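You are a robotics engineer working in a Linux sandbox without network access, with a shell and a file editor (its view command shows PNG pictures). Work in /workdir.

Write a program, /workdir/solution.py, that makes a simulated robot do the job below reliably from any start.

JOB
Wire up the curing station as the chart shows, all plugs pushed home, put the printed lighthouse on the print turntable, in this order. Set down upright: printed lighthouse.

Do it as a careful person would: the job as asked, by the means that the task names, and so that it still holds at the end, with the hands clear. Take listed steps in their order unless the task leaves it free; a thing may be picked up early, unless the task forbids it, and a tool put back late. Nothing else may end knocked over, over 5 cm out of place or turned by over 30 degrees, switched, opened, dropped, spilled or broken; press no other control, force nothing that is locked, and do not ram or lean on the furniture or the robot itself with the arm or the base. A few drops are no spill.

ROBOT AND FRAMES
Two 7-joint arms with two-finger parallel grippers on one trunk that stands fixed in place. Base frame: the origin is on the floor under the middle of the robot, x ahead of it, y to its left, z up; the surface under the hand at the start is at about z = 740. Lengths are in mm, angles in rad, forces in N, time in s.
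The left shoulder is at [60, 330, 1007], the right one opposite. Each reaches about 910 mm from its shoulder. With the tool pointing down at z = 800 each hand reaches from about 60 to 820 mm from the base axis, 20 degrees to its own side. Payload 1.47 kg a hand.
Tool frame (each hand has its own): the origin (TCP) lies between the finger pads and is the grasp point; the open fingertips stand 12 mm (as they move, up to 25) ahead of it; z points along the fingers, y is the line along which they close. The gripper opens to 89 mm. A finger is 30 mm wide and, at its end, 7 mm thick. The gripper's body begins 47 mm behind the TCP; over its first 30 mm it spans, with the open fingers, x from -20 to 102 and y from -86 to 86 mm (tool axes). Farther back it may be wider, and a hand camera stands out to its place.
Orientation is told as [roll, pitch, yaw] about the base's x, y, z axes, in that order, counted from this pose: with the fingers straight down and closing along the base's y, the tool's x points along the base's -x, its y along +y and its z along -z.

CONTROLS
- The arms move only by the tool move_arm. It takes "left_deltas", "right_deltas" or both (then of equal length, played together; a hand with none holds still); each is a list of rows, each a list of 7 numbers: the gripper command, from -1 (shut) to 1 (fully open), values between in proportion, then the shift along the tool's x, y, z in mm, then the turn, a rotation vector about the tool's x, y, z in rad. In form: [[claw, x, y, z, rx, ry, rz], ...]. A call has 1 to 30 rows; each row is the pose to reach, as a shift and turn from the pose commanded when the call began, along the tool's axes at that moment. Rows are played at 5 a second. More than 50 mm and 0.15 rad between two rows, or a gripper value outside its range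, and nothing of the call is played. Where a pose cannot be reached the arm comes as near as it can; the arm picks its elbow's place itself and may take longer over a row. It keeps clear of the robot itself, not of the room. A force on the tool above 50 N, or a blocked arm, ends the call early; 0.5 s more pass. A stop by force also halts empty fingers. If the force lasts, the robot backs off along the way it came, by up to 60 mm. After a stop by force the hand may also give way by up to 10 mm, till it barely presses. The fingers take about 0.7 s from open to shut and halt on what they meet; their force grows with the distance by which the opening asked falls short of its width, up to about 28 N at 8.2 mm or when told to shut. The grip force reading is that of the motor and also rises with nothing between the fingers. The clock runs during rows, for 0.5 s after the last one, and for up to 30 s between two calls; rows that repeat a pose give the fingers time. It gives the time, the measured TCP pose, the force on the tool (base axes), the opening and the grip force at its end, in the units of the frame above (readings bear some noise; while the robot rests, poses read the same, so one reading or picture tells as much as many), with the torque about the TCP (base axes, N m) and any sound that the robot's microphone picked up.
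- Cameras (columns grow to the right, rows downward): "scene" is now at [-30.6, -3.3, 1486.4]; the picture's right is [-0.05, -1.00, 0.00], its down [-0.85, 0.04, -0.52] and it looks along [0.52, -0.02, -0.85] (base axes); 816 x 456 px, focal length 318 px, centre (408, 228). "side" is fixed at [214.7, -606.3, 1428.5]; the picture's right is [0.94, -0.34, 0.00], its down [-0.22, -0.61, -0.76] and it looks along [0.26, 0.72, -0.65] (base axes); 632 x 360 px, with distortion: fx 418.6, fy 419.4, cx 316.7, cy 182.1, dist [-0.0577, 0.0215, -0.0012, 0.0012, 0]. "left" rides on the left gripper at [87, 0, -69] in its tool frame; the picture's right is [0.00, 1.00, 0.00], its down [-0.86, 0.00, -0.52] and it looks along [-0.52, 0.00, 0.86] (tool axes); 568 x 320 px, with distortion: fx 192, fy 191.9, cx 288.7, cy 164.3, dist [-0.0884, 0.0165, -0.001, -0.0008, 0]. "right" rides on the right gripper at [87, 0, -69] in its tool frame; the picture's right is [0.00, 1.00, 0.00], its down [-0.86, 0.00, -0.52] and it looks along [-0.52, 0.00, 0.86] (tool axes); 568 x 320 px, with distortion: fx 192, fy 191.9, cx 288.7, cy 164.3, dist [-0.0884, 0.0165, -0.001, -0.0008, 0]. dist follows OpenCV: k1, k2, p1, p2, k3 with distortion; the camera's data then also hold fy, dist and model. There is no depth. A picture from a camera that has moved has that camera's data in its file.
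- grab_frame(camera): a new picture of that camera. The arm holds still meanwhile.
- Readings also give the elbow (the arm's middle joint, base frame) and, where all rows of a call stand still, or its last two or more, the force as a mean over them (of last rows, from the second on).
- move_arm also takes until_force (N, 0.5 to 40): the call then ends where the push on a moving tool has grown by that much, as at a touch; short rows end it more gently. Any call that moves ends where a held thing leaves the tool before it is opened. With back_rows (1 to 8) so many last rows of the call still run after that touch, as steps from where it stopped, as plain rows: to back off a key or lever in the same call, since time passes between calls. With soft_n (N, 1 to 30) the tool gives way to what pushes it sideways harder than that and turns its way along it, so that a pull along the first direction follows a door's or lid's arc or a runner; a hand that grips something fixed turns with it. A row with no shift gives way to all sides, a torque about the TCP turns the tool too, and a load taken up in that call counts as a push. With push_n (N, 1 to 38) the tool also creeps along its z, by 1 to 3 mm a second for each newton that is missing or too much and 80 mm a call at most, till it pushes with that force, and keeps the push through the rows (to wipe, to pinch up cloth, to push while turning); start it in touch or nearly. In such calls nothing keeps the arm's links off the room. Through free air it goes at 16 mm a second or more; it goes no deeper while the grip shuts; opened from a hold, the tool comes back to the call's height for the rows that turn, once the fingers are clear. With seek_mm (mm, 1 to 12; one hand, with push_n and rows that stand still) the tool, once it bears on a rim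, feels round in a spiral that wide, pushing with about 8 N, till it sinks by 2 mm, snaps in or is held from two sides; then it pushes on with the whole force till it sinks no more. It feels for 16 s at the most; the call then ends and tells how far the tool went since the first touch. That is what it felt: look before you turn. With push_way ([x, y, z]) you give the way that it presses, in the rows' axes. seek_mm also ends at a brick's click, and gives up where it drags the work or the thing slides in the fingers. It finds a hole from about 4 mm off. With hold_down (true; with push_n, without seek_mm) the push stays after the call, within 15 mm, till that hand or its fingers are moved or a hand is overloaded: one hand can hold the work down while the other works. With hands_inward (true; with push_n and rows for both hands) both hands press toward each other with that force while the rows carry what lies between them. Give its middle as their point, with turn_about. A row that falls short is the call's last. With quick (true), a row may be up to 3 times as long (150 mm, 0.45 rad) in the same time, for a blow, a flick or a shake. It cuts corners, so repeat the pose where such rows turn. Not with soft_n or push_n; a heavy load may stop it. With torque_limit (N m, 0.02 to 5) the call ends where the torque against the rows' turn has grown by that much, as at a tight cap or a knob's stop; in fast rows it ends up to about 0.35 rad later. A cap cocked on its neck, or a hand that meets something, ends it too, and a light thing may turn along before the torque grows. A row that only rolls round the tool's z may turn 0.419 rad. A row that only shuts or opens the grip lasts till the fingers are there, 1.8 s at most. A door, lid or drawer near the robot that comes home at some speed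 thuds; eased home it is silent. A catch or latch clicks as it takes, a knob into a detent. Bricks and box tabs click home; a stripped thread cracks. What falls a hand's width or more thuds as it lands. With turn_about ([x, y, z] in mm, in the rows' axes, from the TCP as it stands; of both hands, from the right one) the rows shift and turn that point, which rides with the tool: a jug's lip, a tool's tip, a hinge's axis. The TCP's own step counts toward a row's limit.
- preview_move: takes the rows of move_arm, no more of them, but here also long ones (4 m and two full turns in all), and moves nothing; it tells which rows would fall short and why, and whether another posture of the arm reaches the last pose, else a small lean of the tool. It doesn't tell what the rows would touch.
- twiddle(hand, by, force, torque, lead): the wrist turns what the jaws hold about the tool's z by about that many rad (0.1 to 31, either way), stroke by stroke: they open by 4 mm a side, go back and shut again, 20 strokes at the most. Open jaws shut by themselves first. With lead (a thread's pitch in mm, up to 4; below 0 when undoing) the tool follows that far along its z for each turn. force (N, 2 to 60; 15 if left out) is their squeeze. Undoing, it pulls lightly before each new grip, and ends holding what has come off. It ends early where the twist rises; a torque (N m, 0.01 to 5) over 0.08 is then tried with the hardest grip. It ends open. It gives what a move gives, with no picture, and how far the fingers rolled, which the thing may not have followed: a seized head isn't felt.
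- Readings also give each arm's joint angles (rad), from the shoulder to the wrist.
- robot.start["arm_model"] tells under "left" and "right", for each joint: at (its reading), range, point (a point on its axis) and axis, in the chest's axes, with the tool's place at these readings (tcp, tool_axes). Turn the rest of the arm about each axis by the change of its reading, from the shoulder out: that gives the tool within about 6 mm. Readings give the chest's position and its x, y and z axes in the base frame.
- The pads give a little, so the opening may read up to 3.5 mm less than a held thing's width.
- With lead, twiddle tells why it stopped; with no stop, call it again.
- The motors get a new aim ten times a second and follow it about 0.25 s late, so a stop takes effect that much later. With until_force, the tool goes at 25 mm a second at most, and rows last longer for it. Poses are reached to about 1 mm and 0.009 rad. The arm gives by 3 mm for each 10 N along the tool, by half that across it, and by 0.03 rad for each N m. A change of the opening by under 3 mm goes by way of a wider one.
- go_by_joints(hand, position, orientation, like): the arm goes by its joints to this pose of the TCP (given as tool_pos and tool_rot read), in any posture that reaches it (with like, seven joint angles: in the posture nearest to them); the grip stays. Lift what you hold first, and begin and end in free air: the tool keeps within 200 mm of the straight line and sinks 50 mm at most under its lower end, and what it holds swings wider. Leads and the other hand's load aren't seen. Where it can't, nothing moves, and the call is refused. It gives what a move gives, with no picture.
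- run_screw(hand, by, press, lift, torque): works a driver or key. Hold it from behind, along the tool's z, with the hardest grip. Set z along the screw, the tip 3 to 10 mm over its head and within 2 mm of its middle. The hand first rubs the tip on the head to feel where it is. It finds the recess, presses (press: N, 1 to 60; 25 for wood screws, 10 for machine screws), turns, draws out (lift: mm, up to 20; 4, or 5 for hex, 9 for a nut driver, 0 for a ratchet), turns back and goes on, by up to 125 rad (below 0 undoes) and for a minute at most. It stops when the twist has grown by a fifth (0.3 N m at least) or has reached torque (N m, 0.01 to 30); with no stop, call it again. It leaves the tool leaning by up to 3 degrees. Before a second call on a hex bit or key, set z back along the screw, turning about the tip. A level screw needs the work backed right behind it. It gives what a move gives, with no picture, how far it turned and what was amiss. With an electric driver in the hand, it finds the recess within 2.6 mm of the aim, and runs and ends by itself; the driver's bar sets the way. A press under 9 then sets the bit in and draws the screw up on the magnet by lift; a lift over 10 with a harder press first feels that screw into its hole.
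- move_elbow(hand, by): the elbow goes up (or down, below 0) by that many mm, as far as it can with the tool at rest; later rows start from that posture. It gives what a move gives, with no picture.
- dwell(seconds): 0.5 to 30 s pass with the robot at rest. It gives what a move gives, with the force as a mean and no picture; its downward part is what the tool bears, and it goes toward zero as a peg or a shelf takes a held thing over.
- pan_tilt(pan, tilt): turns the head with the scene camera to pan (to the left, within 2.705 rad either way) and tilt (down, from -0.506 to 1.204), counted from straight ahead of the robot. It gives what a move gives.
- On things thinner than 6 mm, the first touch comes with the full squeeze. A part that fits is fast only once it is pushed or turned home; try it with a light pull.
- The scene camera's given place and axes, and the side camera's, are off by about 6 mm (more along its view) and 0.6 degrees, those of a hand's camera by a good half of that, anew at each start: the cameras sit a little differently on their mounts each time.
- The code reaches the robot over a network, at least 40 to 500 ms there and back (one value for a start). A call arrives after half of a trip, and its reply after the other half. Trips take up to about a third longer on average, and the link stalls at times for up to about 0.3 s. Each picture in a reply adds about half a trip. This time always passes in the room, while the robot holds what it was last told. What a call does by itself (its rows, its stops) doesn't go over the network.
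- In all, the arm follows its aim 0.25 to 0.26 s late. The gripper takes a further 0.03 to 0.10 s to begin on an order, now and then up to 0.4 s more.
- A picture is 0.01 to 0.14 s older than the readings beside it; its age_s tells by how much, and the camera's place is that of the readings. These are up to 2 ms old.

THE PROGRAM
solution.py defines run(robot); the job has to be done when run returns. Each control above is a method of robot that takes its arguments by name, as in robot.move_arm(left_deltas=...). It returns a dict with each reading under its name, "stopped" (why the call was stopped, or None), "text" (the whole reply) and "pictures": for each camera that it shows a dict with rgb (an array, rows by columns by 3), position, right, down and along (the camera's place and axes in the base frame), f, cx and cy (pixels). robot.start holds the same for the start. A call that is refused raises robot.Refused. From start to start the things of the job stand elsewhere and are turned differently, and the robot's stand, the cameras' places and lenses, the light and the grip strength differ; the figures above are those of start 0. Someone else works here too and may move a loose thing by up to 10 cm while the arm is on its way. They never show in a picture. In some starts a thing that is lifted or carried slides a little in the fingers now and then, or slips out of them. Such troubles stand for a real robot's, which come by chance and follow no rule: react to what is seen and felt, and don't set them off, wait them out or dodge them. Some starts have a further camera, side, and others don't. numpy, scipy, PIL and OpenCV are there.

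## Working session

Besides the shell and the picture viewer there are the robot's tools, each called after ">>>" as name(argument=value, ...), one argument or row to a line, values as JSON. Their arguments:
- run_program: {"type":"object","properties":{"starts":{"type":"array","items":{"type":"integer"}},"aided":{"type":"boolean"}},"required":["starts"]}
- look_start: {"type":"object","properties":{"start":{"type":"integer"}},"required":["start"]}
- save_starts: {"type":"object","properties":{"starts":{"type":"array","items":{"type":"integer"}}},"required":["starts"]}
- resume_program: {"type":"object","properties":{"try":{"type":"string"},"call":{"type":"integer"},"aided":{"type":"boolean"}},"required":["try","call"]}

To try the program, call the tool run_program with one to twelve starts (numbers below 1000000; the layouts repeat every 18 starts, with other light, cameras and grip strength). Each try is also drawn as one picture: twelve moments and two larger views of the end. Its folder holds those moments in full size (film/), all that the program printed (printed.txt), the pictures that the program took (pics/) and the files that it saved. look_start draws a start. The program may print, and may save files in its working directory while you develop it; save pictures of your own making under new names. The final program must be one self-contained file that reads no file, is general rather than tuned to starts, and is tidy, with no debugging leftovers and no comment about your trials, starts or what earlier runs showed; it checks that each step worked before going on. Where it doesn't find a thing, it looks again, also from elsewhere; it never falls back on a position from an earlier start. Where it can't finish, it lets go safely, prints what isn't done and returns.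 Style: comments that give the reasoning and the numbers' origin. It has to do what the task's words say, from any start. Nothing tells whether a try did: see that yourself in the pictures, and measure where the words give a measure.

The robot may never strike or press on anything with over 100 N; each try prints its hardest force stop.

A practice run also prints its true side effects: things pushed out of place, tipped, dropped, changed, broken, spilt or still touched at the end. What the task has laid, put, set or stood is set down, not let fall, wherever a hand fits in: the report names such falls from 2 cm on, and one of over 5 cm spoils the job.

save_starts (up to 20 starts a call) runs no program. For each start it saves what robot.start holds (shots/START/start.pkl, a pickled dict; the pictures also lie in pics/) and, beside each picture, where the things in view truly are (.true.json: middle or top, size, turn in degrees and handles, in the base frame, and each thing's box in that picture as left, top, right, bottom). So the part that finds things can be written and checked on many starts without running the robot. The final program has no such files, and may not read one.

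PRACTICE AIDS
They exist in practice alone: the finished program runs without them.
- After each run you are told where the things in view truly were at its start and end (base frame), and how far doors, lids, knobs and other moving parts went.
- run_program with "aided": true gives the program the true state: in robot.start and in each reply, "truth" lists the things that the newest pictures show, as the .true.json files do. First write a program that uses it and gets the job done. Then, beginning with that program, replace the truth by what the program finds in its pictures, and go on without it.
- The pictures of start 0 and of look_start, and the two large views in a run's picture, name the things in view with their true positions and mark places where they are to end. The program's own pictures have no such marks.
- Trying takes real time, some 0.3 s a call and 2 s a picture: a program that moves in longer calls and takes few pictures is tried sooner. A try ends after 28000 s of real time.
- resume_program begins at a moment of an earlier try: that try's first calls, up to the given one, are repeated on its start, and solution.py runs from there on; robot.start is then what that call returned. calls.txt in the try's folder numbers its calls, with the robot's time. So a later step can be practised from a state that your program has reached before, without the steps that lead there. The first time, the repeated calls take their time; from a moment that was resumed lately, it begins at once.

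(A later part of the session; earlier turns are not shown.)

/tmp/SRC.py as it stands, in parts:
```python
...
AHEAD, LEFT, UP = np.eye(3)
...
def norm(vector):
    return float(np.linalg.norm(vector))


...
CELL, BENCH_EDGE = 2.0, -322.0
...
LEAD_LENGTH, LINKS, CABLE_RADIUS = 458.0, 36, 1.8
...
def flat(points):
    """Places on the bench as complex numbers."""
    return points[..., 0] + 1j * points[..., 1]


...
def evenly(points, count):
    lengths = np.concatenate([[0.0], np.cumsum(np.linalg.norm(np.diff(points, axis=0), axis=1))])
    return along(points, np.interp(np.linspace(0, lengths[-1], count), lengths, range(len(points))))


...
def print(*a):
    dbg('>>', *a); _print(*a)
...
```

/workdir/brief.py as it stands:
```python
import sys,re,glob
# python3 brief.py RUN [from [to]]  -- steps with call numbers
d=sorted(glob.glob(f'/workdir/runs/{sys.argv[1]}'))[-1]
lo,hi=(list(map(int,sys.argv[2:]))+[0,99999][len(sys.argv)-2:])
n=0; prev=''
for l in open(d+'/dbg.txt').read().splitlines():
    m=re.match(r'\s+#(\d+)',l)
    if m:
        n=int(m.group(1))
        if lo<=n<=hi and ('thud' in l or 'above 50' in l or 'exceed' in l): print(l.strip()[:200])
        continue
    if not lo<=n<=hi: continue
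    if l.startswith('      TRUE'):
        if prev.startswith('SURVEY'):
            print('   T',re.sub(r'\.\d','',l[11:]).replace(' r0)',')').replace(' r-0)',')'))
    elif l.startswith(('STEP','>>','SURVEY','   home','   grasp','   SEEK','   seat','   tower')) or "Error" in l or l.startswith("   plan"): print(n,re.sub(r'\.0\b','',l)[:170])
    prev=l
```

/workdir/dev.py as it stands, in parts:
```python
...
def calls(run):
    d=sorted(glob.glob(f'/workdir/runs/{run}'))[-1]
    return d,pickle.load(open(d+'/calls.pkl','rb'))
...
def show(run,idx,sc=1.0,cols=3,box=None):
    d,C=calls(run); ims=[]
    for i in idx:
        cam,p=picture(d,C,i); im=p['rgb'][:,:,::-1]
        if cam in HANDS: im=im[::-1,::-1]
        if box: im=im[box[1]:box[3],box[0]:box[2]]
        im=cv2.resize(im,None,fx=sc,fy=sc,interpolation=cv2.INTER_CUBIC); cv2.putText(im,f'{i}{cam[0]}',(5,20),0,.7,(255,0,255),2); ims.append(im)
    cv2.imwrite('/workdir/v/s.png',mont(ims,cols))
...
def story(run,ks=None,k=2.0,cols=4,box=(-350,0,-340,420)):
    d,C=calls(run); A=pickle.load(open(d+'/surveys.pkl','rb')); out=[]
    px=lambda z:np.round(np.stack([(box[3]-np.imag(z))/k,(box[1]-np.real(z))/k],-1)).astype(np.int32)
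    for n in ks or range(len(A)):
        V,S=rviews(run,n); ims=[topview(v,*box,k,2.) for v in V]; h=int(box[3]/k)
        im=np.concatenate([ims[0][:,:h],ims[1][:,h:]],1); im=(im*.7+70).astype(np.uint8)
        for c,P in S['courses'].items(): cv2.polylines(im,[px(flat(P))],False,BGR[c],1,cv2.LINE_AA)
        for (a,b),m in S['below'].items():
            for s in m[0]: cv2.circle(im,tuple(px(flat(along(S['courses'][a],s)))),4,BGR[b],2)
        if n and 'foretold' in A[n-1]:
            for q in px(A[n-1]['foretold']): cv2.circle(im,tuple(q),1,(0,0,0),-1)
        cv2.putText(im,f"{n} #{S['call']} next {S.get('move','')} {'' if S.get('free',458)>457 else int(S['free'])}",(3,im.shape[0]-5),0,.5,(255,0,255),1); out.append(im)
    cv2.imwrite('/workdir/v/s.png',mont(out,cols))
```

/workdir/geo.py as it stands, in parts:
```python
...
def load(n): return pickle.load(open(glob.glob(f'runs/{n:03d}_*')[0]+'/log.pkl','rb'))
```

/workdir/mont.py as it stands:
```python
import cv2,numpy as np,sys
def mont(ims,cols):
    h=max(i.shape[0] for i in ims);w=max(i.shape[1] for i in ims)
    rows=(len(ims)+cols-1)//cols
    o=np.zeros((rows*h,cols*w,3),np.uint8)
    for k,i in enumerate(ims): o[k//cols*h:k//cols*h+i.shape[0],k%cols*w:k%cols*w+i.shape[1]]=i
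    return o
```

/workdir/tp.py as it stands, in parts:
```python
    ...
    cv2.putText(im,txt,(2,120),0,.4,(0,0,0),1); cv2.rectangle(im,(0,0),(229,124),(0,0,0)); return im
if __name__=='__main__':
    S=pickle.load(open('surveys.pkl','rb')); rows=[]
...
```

View /workdir/v/a.png

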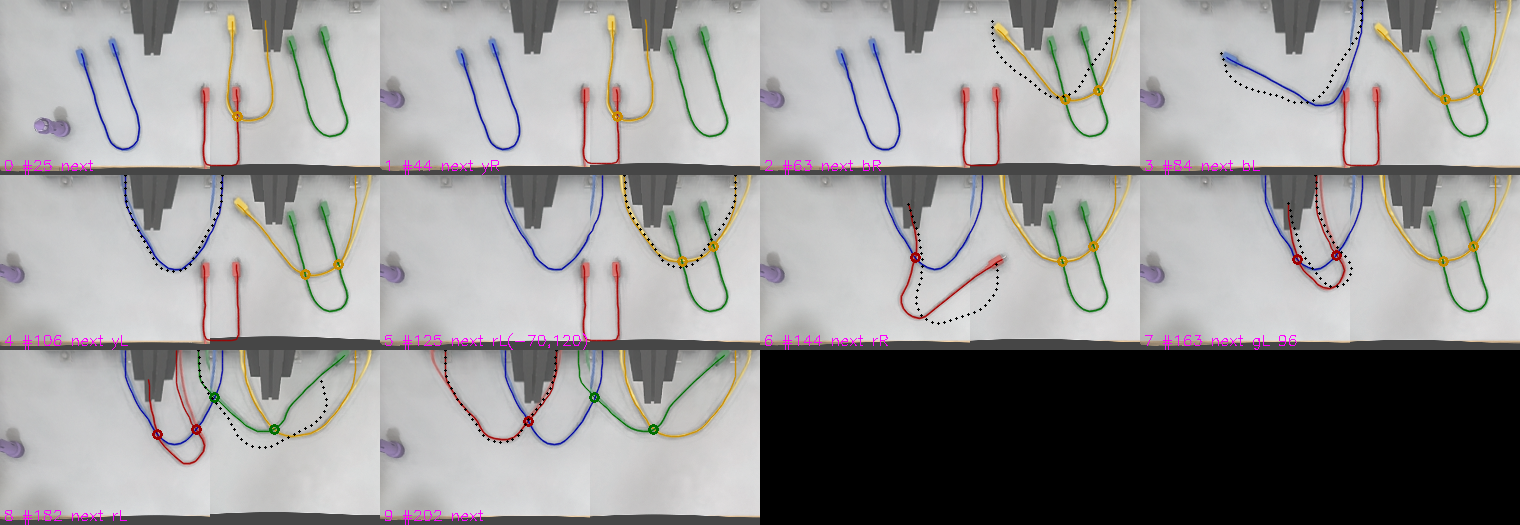

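View /workdir/v/b.png

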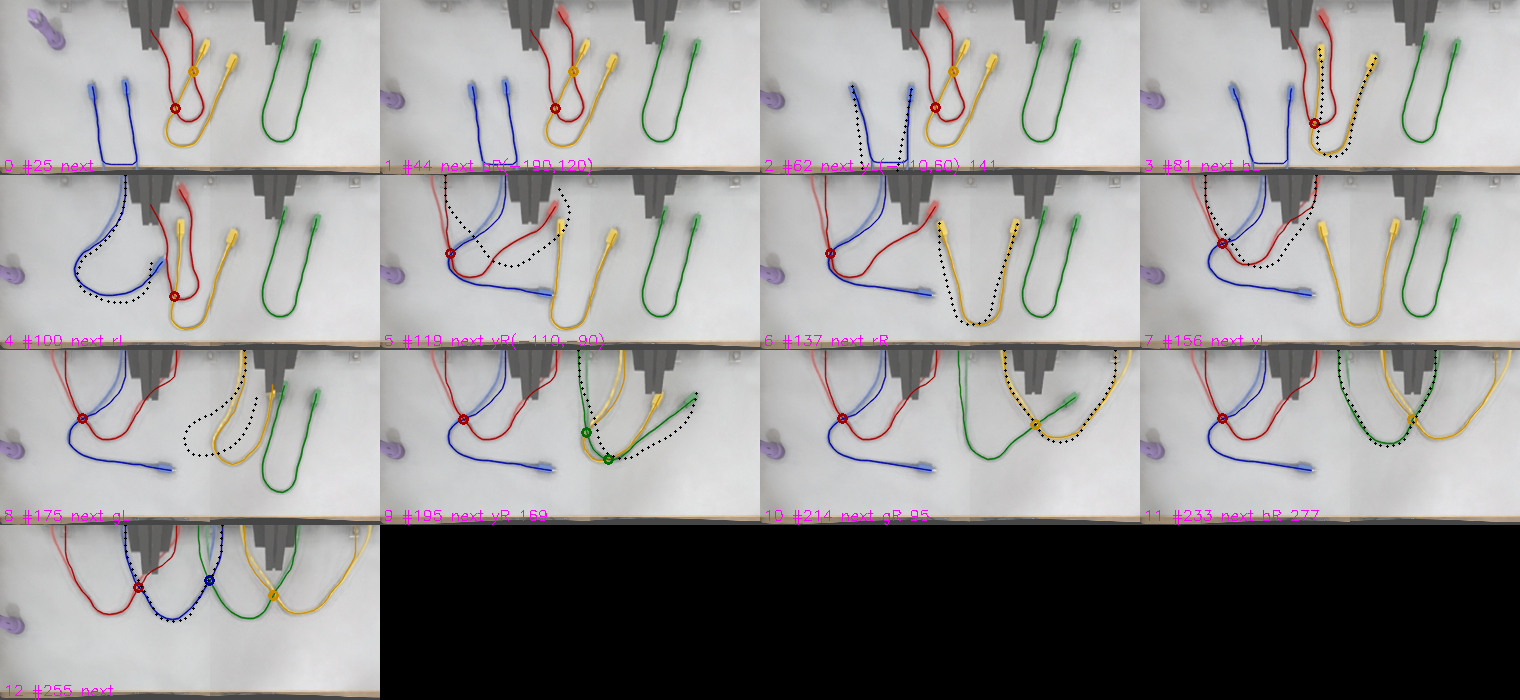

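```bash
cd /workdir; python3 brief.py 013_start7 | grep -v "^   T\|tower\|home\|SURVEY" | cut -c1-120| head -70; python3 -c "
from dev import *
story('013_start7',range(4,20))"; cp v/s.png v/a.png
```

```text
25    plan 11.5 yL gL gR yR
25 STEP right yL (-73 -38 6.7 y-36 r2) cost 1.1+0.1 free 458 
28    grasp 0 24 (-8 -0 20.7 y0 r7) covered False
44    plan 11.7 gL gR bR bL
44 STEP right gL (-141.8 -163.3 6.7 y13 r0) cost 1.3+0.1 free 458 
47    grasp 0 24 (-8 -0 20.7 y0 r7) covered False
63    plan 10.7 gR(-110,-180) yR gR bR
63 STEP right gR(-110,-180) (-124.1 -213.8 6 y-62 r2) cost 1.2+0.1 free 458 
66    grasp 0 24 (-8 0 20.7 y-0 r7) covered False
82    plan 9.5 yR gR bR bL
82 STEP right yR (-73.8 -136.9 7.3 y-21 r2) cost 1+0.1 free 458 
85    grasp 0 24 (-13.5 0 22.7 y0 r20) covered False
102    plan 8.7 gR bR bL rL
102 STEP right gR (-106.8 -178.6 6.5 y-46 r1) cost 1.2+0.1 free 79 
105    grasp 0 24 (-8 -0 20.7 y0 r7) covered False
121    plan 7.4 bR bL rL rR
121 STEP left bR (-63.3 192.8 7.6 y32 r0) cost 2.8+0.1 free 136 
124    grasp 0 24 (-8 -0 20.7 y0 r7) covered False
140    plan 13.8 bL rR rL
140 STEP left bL (-99.8 240.6 7 y56 r2) cost 1.8+0.1 free 288 
143    grasp 0 24 (-8 0 20.7 y0 r7) covered False
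159    plan 12.8 rR rL
159 STEP left rR (-85.3 -18.1 7.2 y-31 r0) cost 1.7+4.1 free 44 
162    grasp 1.53 24 (7 2.5 24.1 y-0 r7) covered True
170 >> The red lead is caught.
179    plan 13.2 rL(-110,210) rR rL
179 STEP left rL(-110,210) (-56.2 124.9 6.7 y-14 r-0) cost 1.7+0.1 free 82 
182    grasp 0 24 (-8 0 20.7 y0 r7) covered False
197    plan 13.7 rL(-70,210) rR rL
197 STEP left rL(-70,210) (-100.9 198.7 10 y55 r-9) cost 1.5+0.1 free 115 
203    grasp 0 24 (-8 -0.2 20.7 y-0 r7) covered False
218    plan 13.7 rL(-110,210) rR rL
218 STEP left rL(-110,210) (-67.5 207.5 11.1 y42 r-11) cost 1.5+0.1 free 115 
224    grasp 0 24 (-8.6 0 20.4 y0 r9) covered False
239    plan 14 rR rL
239 STEP right rR (-92.3 -8 8.2 y-43 r-7) cost 1.5+5.6 free 42 
245    grasp 1.45 24 (6.9 2.5 22.7 y-0 r7) covered True
253 >> The red lead is caught.
262    plan 16.3 rL(-110,210) rR rL
262 STEP left rL(-110,210) (-69 184.5 10.7 y25 r-15) cost 1.5+3 free 112 
268    grasp 1.15 24 (22.4 0.3 28.9 y0 r11) covered False
286    plan 14.9 rL(-110,240) rR rL
286 STEP left rL(-110,240) (-103 211.2 10.4 y53 r-10) cost 1.5+1.6 free 125 
292    grasp 0 24 (-8.2 -0.3 20.6 y-0 r8) covered False
307    plan 12.5 rR rL
307 STEP right rR (-99.9 4.9 8.7 y-44 r-6) cost 1.5+4.2 free 36 
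313    grasp 1.05 24 (12.7 2.4 24.5 y-0 r7) covered True
321 >> The red lead is caught.
330    plan 13.1 rR rL
330 STEP right rR (-106.7 8.1 7.6 y-39 r-3) cost 1.5+4.5 free 40 
336    grasp 0.9 24 (4 2.5 22.1 y0 r7) covered True
344 >> The red lead is caught.
351 >> Trying anew: a lead hangs in the fingers.
360    plan 12.1 bR bL rL rR
360 STEP right bR (-145 -112.7 17.7 y-66 r7) cost 1.3+1.4 free 343 
363 >> Trying anew: the blue plug is no longer where it was.
367    plan 13.6 bR bL rL rR
367 STEP right bR (-144.2 -113.7 16.9 y-69 r0) cost 1.3+2.9 free 397 
370 >> Trying anew: the blue plug is no longer where it was.
374    plan 21 bR bL rL rR
374 STEP right bR (-144.5 -113.4 17 y-69 r-2) cost 1.6+4.4 free 1 
377 >> Trying anew: the blue plug is no longer where it was.
381    plan 13 bL rL bR rR
381 STEP left bL (-102.1 52.7 7.8 y40 r-2) cost 1.8+1.5 free 136 
384    grasp 1.3 24 (-50 0 24.1 y-0 r7) covered True
392 >> The blue lead is caught.
401    plan 17.2 rR rL bL(-190,60) bR
401 STEP right rR (-221.9 -140.4 6.7 y-120 r-4) cost 2.6+0.9 free 75 
404    grasp 1.15 24 (25 -0 24.1 y-0 r7) covered True
413 >> The red plug has shifted in the fingers.
```

View /workdir/v/a.png

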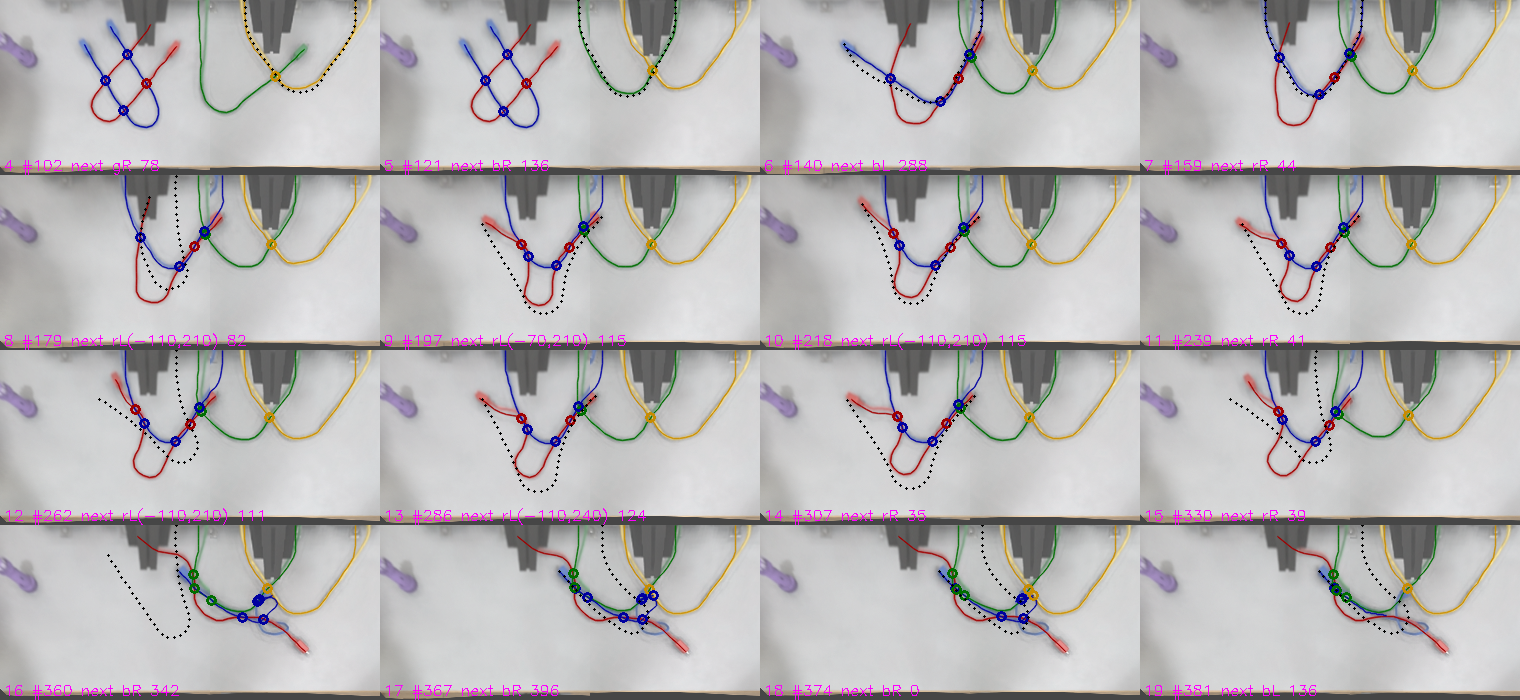

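```bash
cd /workdir; grep -n "" runs/013_start7/dbg.txt | awk -F: '{ $1=""; print }' | sed -n '/#160 /,/#177 /p;/#337 /,/#352 /p' | cut -c1-230 | grep -v "TRUE\|option"; python3 -c "
from dev import *
d,C=calls('013_start7')
print([i for i,c in enumerate(C) if c[0]=='grab_frame' and 155<i<360])"
```

```text
      #337 t684 r to (-101.6 6.7 54.1 y-38 r2) -> (-102.2 6.1 52.6 y-39 r2) F [-0.8, 0.1, -0.6] gap 24.0   
      #338 t686 r to (-101.6 6.7 30.1 y-38 r2) -> (-102.1 7.3 31.1 y-38 r2) F [0.5, 0.3, 0.7] gap 24.0 {'until_force'  4.0}  
      #339 t688 r to (-112.6 12.1 30.1 y-38 r2) -> (-112.4 10.5 29.0 y-38 r3) F [0.2, 0.1, 0.2] gap 24.0 {'until_force'  6.0}  
      #340 PIC right
    before closing (-107.2 8.7 8.4 y-38 r-4) 0.97 miss (-1.1 1.7 0.1 y1 r-0)
      #341 t690 r to (-112.4 10.5 29.0 y-38 r3) -> (-112.3 10.5 29.1 y-38 r3) F [0.6, 0.3, -0.6] gap 13.8   
      #342 t691 r to (-112.3 10.5 29.1 y-38 r3) -> (-112.2 10.5 29.1 y-38 r3) F [-0.1, -0.1, 0.2] gap 13.8   
      #343 t693 r to (-139.7 32.2 53.1 y-38 r3) -> (-137.3 30.8 52.3 y-39 r3) F [4.8, -2.1, -0.3] gap 13.8   
      #344 t698 r to (-58.7 69.0 56.1 y0 r7) -> (-84.3 63.0 81.6 y-5 r7) F [0.3, -3.2, -1.6] gap 13.8 {'until_force'  4.0} stopped in row 8 (right hand)  the force on the tool changed by as much as  
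 >> The red lead is caught.
      #345 t701 r to (-112.6 12.1 52.1 y-38 r2) -> (-116.4 12.6 54.0 y-39 r3) F [-1.1, -0.2, -0.7] gap 13.8   
      #346 t704 r to (-112.6 12.1 27.1 y-38 r2) -> (-110.9 12.8 29.0 y-38 r3) F [-0.2, 0.5, -0.2] gap 13.8 {'until_force'  3.0} stopped in row 7 (right hand)  the force on the tool changed by as much as  
      #347 t705 r to (-110.9 12.8 29.0 y-38 r3) -> (-111.0 12.7 29.0 y-38 r3) F [-0.7, 0.2, 0.2] gap 45.1   
      #348 t706 r to (-111.0 12.7 74.0 y-38 r3) -> (-110.6 11.9 72.8 y-38 r3) F [-1.0, 0.0, 1.1] gap 45.1   
      #349 t708 r to (-110.6 11.9 72.8 y-38 r3) -> (-110.5 12.0 72.7 y-38 r3) F [-0.4, -0.1, 0.1] gap 8.3   
      #350 t710 r to (-200.0 -120.0 175.0 y0 r0) -> (-201.7 -119.4 174.5 y0 r-0) F [0.2, -0.1, 0.3] gap 3.1   {'heard'  'pop, pop'}
      #351 t713 l to (-200.0 120.0 175.0 y0 r0) -> (-199.8 119.6 175.8 y-0 r0) F [-0.5, 0.7, 0.2] gap 0.0   
 >> Trying anew  a lead hangs in the fingers.
      #352 t714 r to (-201.5 -119.0 174.6 y-0 r0) -> (-201.4 -118.9 174.7 y-0 r0) F [-0.8, -0.1, -0.4] gap 3.1   
[158, 159, 162, 166, 178, 179, 182, 185, 196, 197, 200, 202, 206, 217, 218, 221, 223, 227, 238, 239, 242, 244, 249, 261, 262, 265, 267, 272, 274, 285, 286, 289, 291, 295, 306, 307, 310, 312, 317, 329, 330, 333, 335, 340, 359]
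```

```bash
cd /workdir; python3 -c "
from dev import *
show('013_start7',[162,166,333,340],2.2,2,(130,20,450,250))"
```

```text
(no output)
```

View /workdir/v/s.png

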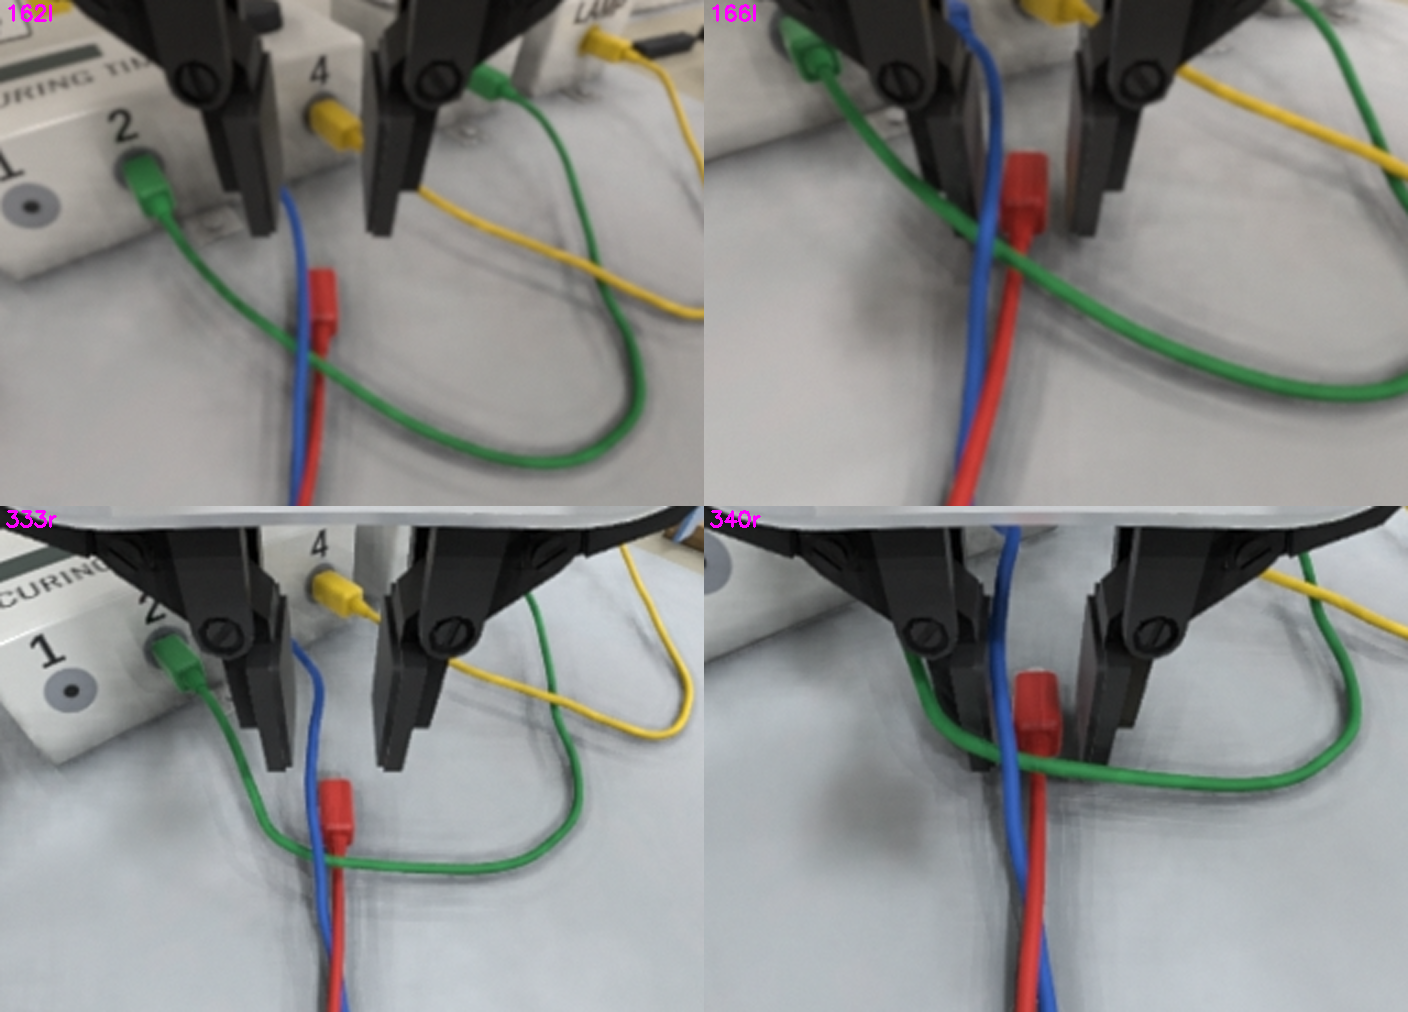

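```bash
cd /workdir; python3 brief.py 013_start11 | grep  "STEP\|>>" | cut -c1-120| head -70; python3 -c "
from dev import *
story('013_start11',range(1,21))"; cp v/s.png v/a.png
```

```text
44 STEP left bR(-190,90) (-60.1 229 7.7 y14 r2) cost 1.2+0.1 free 458 
62 STEP right yR(-150,-210) (-77.2 -99.7 10.5 y-17 r-5) cost 2.1+0.1 free 274 
83 STEP left bL (-83.3 293.3 6.5 y18 r1) cost 1+0.1 free 458 
102 STEP right gR (-184.1 -143.3 7.2 y-32 r1) cost 3.2+0.2 free 129 
121 STEP left rL(-110,120) (-105.4 63.6 7.5 y20 r2) cost 2.4+0.1 free 276 
140 STEP right yL(-70,-30) (-53.8 -53.9 7.5 y-0 r2) cost 1.8+0.1 free 295 
158 STEP right yR(-150,-240) (-125.1 -226.6 8.2 y-48 r1) cost 1.7+0.1 free 158 
179 STEP right yR(-110,-240) (-144.4 -242.6 8 y-57 r2) cost 1.7+0.1 free 160 
197 STEP right yR(-110,-270) (-108.7 -239.7 7.4 y-36 r1) cost 1.7+1.6 free 164 
215 STEP right yR(-70,-240) (-108.8 -269.9 7.5 y-46 r2) cost 1.7+0.1 free 178 
233 STEP right yR(-70,-270) (-70.9 -240.1 7.8 y-30 r1) cost 1.7+0.1 free 196 
251 STEP left rL(-110,120) (-124.1 96.8 6.6 y54 r2) cost 2.2+0.1 free 322 
269 STEP left rL (-114 -17.7 46.6 y44 r-15) cost 2+0.2 free 458 
272 >> Trying anew: the red plug is no longer where it was.
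276 STEP left rR(-150,-150) (-79.9 3.1 7.6 y51 r-2) cost 3.3+0.9 free 140 
295 STEP right gL (-107.9 -52.4 7.1 y-3 r0) cost 1.9+1.2 free 51 
306 >> Trying anew: the green plug gives way before the fingers.
313 STEP right gL (-75 -65.2 6.9 y-4 r0) cost 1.8+1.3 free 45 
324 >> Trying anew: the green plug gives way before the fingers.
331 STEP left yL(-150,-60) (-80.8 -3 7.4 y45 r-2) cost 4.2+0.1 free 149 
352 STEP right gL (-120.4 -43.7 6.6 y30 r-0) cost 1.9+2.5 free 93 
359 >> Trying anew: the fingers did not close on the green plug alone.
366 STEP right rR(-150,-150) (-119.9 -149.1 11 y-22 r-12) cost 1.7+1.1 free 114 
387 STEP right gL (-123 -43.7 7 y23 r1) cost 1.9+4.2 free 61 
407 STEP right yR(-150,-180) (-81.8 -212.3 7.9 y-48 r2) cost 1.4+0.1 free 176 
425 STEP right rR(-150,30) (-88.8 -31.5 10.7 y-25 r-5) cost 2.3+0.9 free 70 
436 >> Trying anew: the fingers did not close on the red plug alone.
443 STEP right yR(-150,-180) (-128.9 -196.6 9.6 y-56 r-7) cost 1.8+0.1 free 152 
460 >> Giving up: the wiring does not come right.
```

View /workdir/v/a.png

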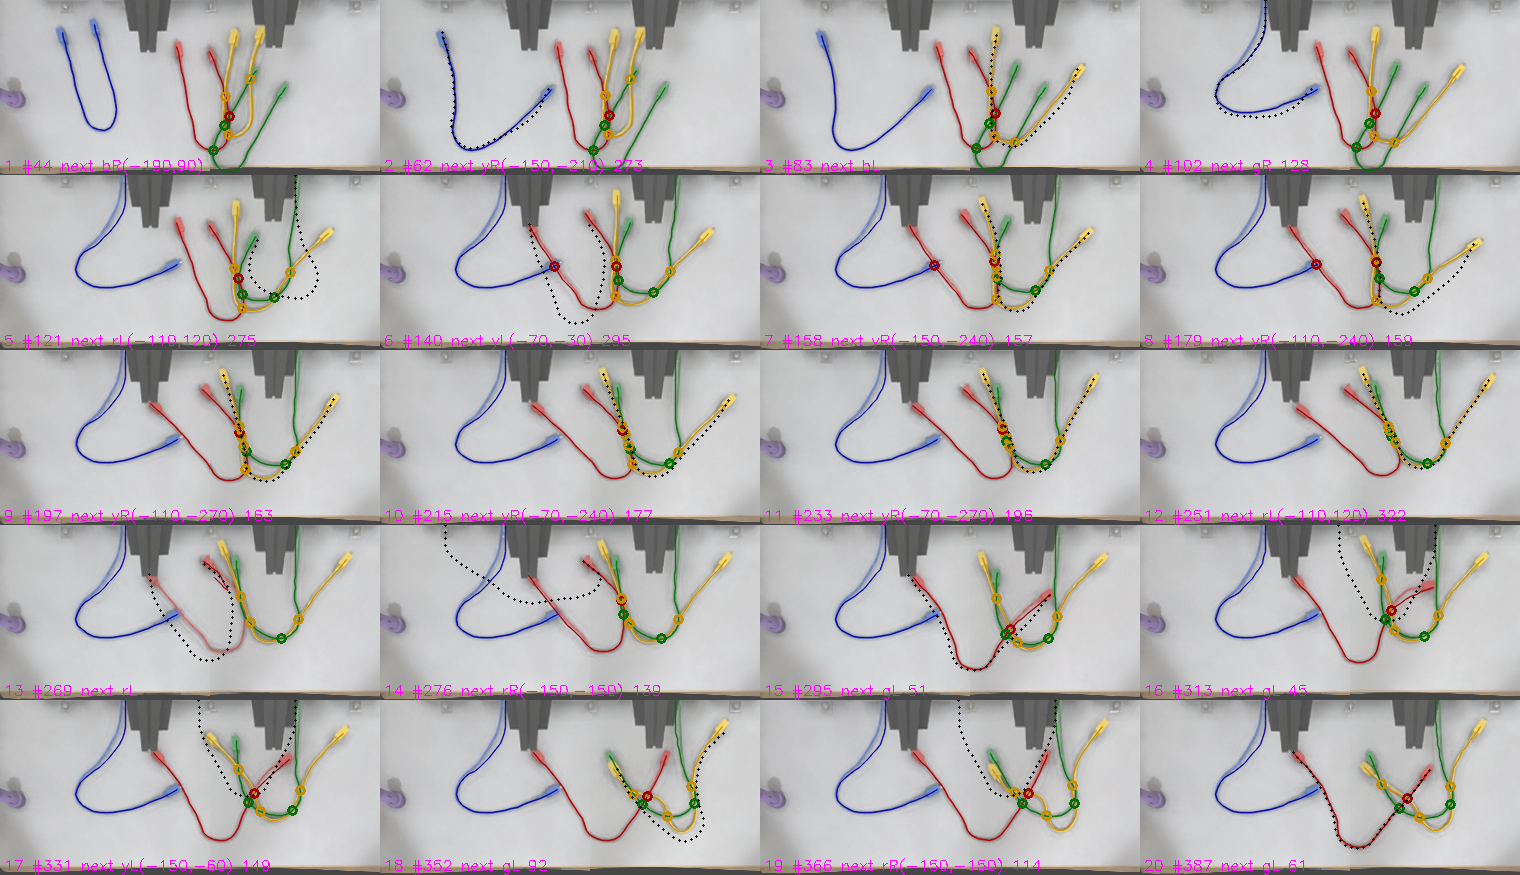

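```bash
cd /workdir; cat > fit.py <<'EOF'
from dev import *
from scipy.optimize import minimize
L=LEAD_LENGTH/LINKS
def full(P):
    P=P.copy(); miss=LEAD_LENGTH-np.linalg.norm(np.diff(P,axis=0),axis=1).sum(); over=P[:,0]<BENCH_EDGE
    if miss>10 and over.any():
        D=evenly(P,200); over=D[:,0]<BENCH_EDGE
        lo,hi=0,200
        u=np.zeros(200); u[over]=np.sin(np.linspace(0,np.pi,over.sum()))**.5 if over.sum()>2 else 1
        u=np.nan_to_num(u)
        for _ in range(12):
            m=(lo+hi)/2; Q=D-m*u[:,None]*AHEAD
            if np.linalg.norm(np.diff(Q,axis=0),axis=1).sum()>LEAD_LENGTH: hi=m
            else: lo=m
        P=evenly(Q,37)
    return flat(P)
def data(pat):
    D=[]
    for f in sorted(glob.glob(f'runs/{pat}/surveys.pkl')):
        A=pickle.load(open(f,'rb'))
        for k,(a,b) in enumerate(zip(A,A[1:])):
            if 'move' not in a or a['colour'] not in b['courses']: continue
            c=a['colour']; e='LR'.index(a['move'][1]); old,new=full(a['courses'][c]),full(b['courses'][c]); fo=a['foretold']
            if abs(new[-e]-fo[-e])>28 or abs(new[-e]-old[-e])<20: continue
            links=[abs(l-e*LINKS) for (lo,up),m in a['below'].items() if lo==c for l in m[0]]
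            o=1-2*e
            yaw=np.angle(fo[::o][0]-fo[::o][1])
            if np.abs(np.abs(np.diff(new))-L).mean()>1.5 or np.abs(np.abs(np.diff(old))-L).mean()>1.5: continue
            D.append(dict(name=f.split('/')[1][4:]+f':{k}',c=c,e=e,old=old[::o],new=new[::o],fo=fo[::o],yaw=yaw,pin=min(links,default=LINKS),seated=a['sockets'][c][1-e] in a['filled'],home='(' not in a['move']))
    return D
TRI=np.tri(LINKS+1,LINKS,-1)
def model(d,mu,muplug,width,d0,lift,keep,its=10,damp=.7):
    s=1-2*d['e']; old=d['old']
    bends=s*np.diff(np.pi*np.clip((np.arange(LINKS)-17.5)/width+.5,0,1))
    stiff=np.ones(LINKS-1); stiff[:2]=stiff[-2:]=50
    Dm=np.diff(np.eye(LINKS),axis=0); K=Dm.T@(stiff[:,None]*Dm); K[0,0]+=1000
    rest=d['yaw']+np.pi+np.concatenate([[0],np.cumsum(bends)])
    w=np.zeros(LINKS+1)
    if d['pin']<LINKS: w=mu*np.clip((np.arange(LINKS+1)-d['pin']-lift)/3+.5,0,1)
    else: w=keep*mu*np.clip((np.arange(LINKS+1)-24)/12,0,1)
    w[-3:]+=1. if d['seated'] else muplug
    th=rest.copy(); x0=d['fo'][0]
    for it in range(its):
        links=L*np.exp(1j*th); x=x0+TRI@links; J=TRI*(1j*links); r=x-old
        ww=w/np.hypot(np.abs(r),d0)
        step=np.linalg.solve(K+(J.conj().T@(ww[:,None]*J)).real, -K@(th-rest)-(J.conj().T@(ww*r)).real)
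        th+=step*min(1,damp/np.abs(step).max())
    return x0+TRI@(L*np.exp(1j*th))
def err(d,x): return np.abs(x[:,None]-d['new']).min(1).mean()*.7+.3*abs(x[-2]-d['new'][-2])
if __name__=='__main__':
    D=data(sys.argv[1]); print(len(D),'old model',np.mean([err(d,d['fo']) for d in D]))
    def par(p): return np.exp(p[0]),np.exp(p[1]),p[2]*10,np.exp(p[3]),p[4]*5,abs(p[5])
    f=lambda p:np.mean([min(err(d,model(d,*par(p))),40) for d in D])
    r=minimize(f,[-8,-6.5,.9,2.3,0.2,.3],method='Powell',options=dict(maxfev=500,xtol=.05,ftol=.003)); print(r.fun,par(r.x))
    ims=[]
    for d in D:
        im=np.full((125,200,3),255,np.uint8); x=model(d,*par(r.x)); m=d['new'].imag.mean()
        px=lambda z:np.round(np.stack([100+(m-np.imag(z))/2.9,(0-np.real(z))/2.9],-1)).astype(np.int32)
        for z,col in ((d['old'],(190,190,190)),(d['new'],(0,150,0)),(x,(0,0,255))): cv2.polylines(im,[px(z)],False,col,1,cv2.LINE_AA)
        cv2.circle(im,tuple(px(x[0])),3,(0,0,255),-1)
        if d['pin']<LINKS: cv2.circle(im,tuple(px(d['old'][int(d['pin'])])),3,(255,0,0),1)
        cv2.putText(im,f"{d['name'][5:]} {err(d,x):.0f}",(2,120),0,.4,(0,0,0)); cv2.rectangle(im,(0,0),(199,124),(0,0,0)); ims.append(im)
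    cv2.imwrite('v/s.png',mont(ims[:64],8))
EOF
python3 fit.py '013*'
```

```text
46 old model 10.88163767066248
7.56011708178636 (np.float64(0.00038464536250045703), np.float64(0.0005357497766880933), np.float64(8.888620327172168), np.float64(13.872502576628957), np.float64(-6.708988739915033), np.float64(0.08141435779896058))
```

View /workdir/v/s.png

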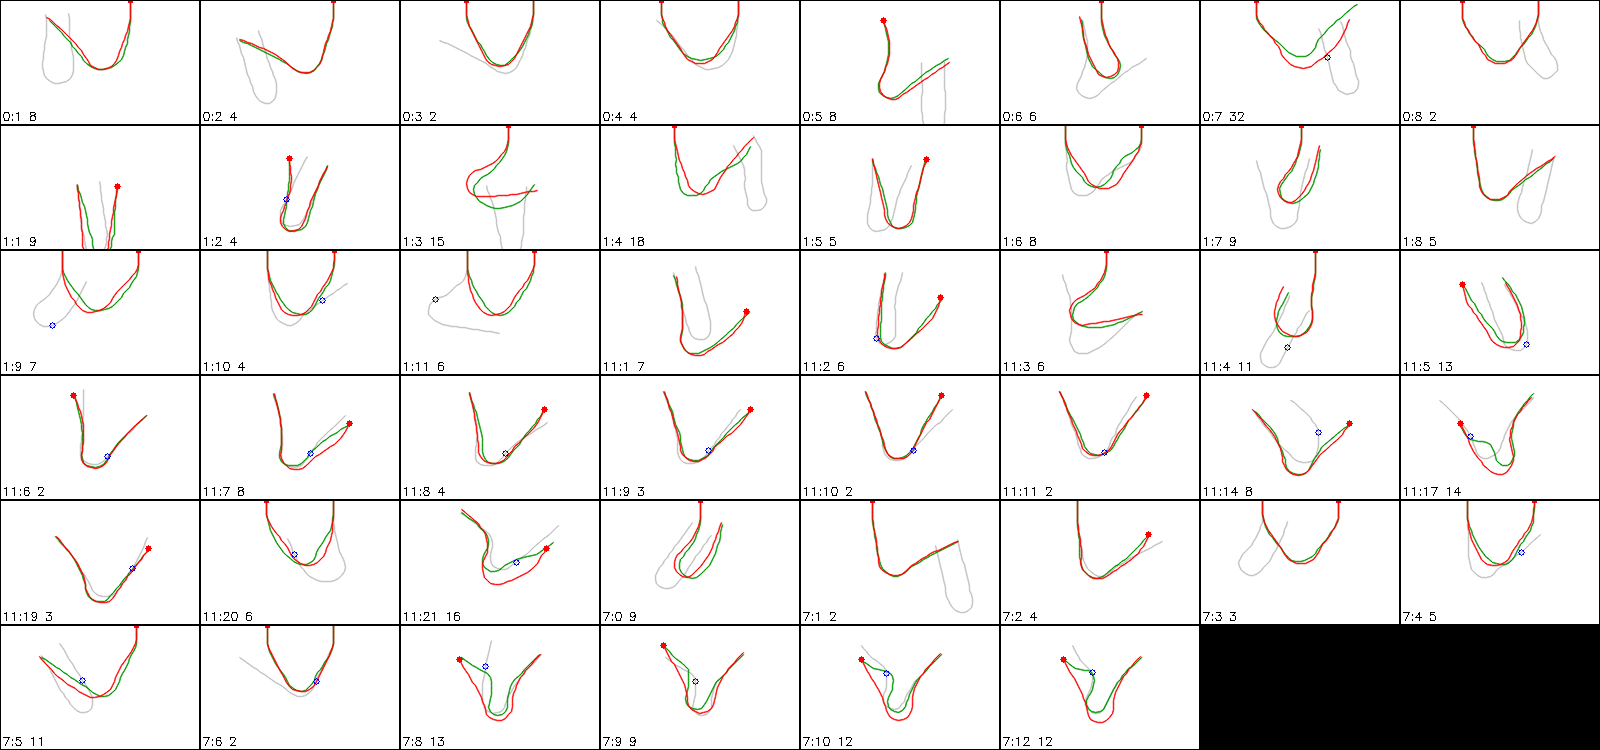

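```bash
cd /workdir; cat > fit2.py <<'EOF'
from fit import *
D=data(sys.argv[1])
def model2(d,mu,muplug,width,start,its=8):
    s=1-2*d['e']; old=d['old']
    rest=d['yaw']+np.pi+s*np.pi*np.clip((np.arange(LINKS)-17.5)/width+.5,0,1)
    stiff=np.ones(LINKS-1); stiff[:2]=stiff[-2:]=50
    Dm=np.diff(np.eye(LINKS),axis=0); K=Dm.T@(stiff[:,None]*Dm); K[0,0]+=1000
    w=mu*(d['pin']<LINKS)*np.clip((np.arange(LINKS+1)-start)/6+.5,0,1)
    w[-3:]+=.1 if d['seated'] else muplug
    th=rest.copy(); x0=d['fo'][0]
    for it in range(its):
        links=L*np.exp(1j*th); x=x0+TRI@links; J=TRI*(1j*links); r=x-old
        step=np.linalg.solve(K+(J.conj().T@(w[:,None]*J)).real, -K@(th-rest)-(J.conj().T@(w*r)).real)
        th+=step*min(1,.7/np.abs(step).max())
    return x0+TRI@(L*np.exp(1j*th))
for mu in (0,1e-5,3e-5,1e-4):
  for mp in (1e-5,3e-5,1e-4):
    print(mu,mp,[round(np.mean([err(d,model2(d,mu,mp,w,st)) for d in D]),2) for w in (9,12) for st in (8,14,20)])
print([round(np.mean([err(d,model2(d,2e-5,3e-5,9,12,i)) for d in D]),2) for i in (3,4,5,6,8,12)])
EOF
python3 fit2.py '013*'
```

```text
0 1e-05 [np.float64(12.26), np.float64(12.26), np.float64(12.26), np.float64(12.13), np.float64(12.13), np.float64(12.13)]
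0 3e-05 [np.float64(10.4), np.float64(10.4), np.float64(10.4), np.float64(10.61), np.float64(10.61), np.float64(10.61)]
0 0.0001 [np.float64(10.51), np.float64(10.51), np.float64(10.51), np.float64(10.84), np.float64(10.84), np.float64(10.84)]
1e-05 1e-05 [np.float64(9.83), np.float64(9.68), np.float64(8.89), np.float64(10.6), np.float64(10.3), np.float64(9.63)]
1e-05 3e-05 [np.float64(9.39), np.float64(9.14), np.float64(8.4), np.float64(9.96), np.float64(9.72), np.float64(8.93)]
1e-05 0.0001 [np.float64(9.99), np.float64(10.03), np.float64(9.01), np.float64(10.4), np.float64(10.43), np.float64(9.49)]
3e-05 1e-05 [np.float64(10.3), np.float64(10.59), np.float64(9.67), np.float64(10.95), np.float64(11.17), np.float64(10.19)]
3e-05 3e-05 [np.float64(10.12), np.float64(10.42), np.float64(9.49), np.float64(10.54), np.float64(10.77), np.float64(9.8)]
3e-05 0.0001 [np.float64(10.88), np.float64(11.11), np.float64(10.23), np.float64(11.16), np.float64(11.39), np.float64(10.45)]
0.0001 1e-05 [np.float64(10.92), np.float64(12.23), np.float64(10.87), np.float64(11.31), np.float64(12.87), np.float64(11.36)]
0.0001 3e-05 [np.float64(10.78), np.float64(12.08), np.float64(10.74), np.float64(10.98), np.float64(12.53), np.float64(11.03)]
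0.0001 0.0001 [np.float64(11.58), np.float64(12.74), np.float64(11.52), np.float64(11.66), np.float64(13.23), np.float64(11.74)]
[np.float64(9.21), np.float64(9.76), np.float64(9.39), np.float64(9.95), np.float64(9.93), np.float64(9.89)]
```

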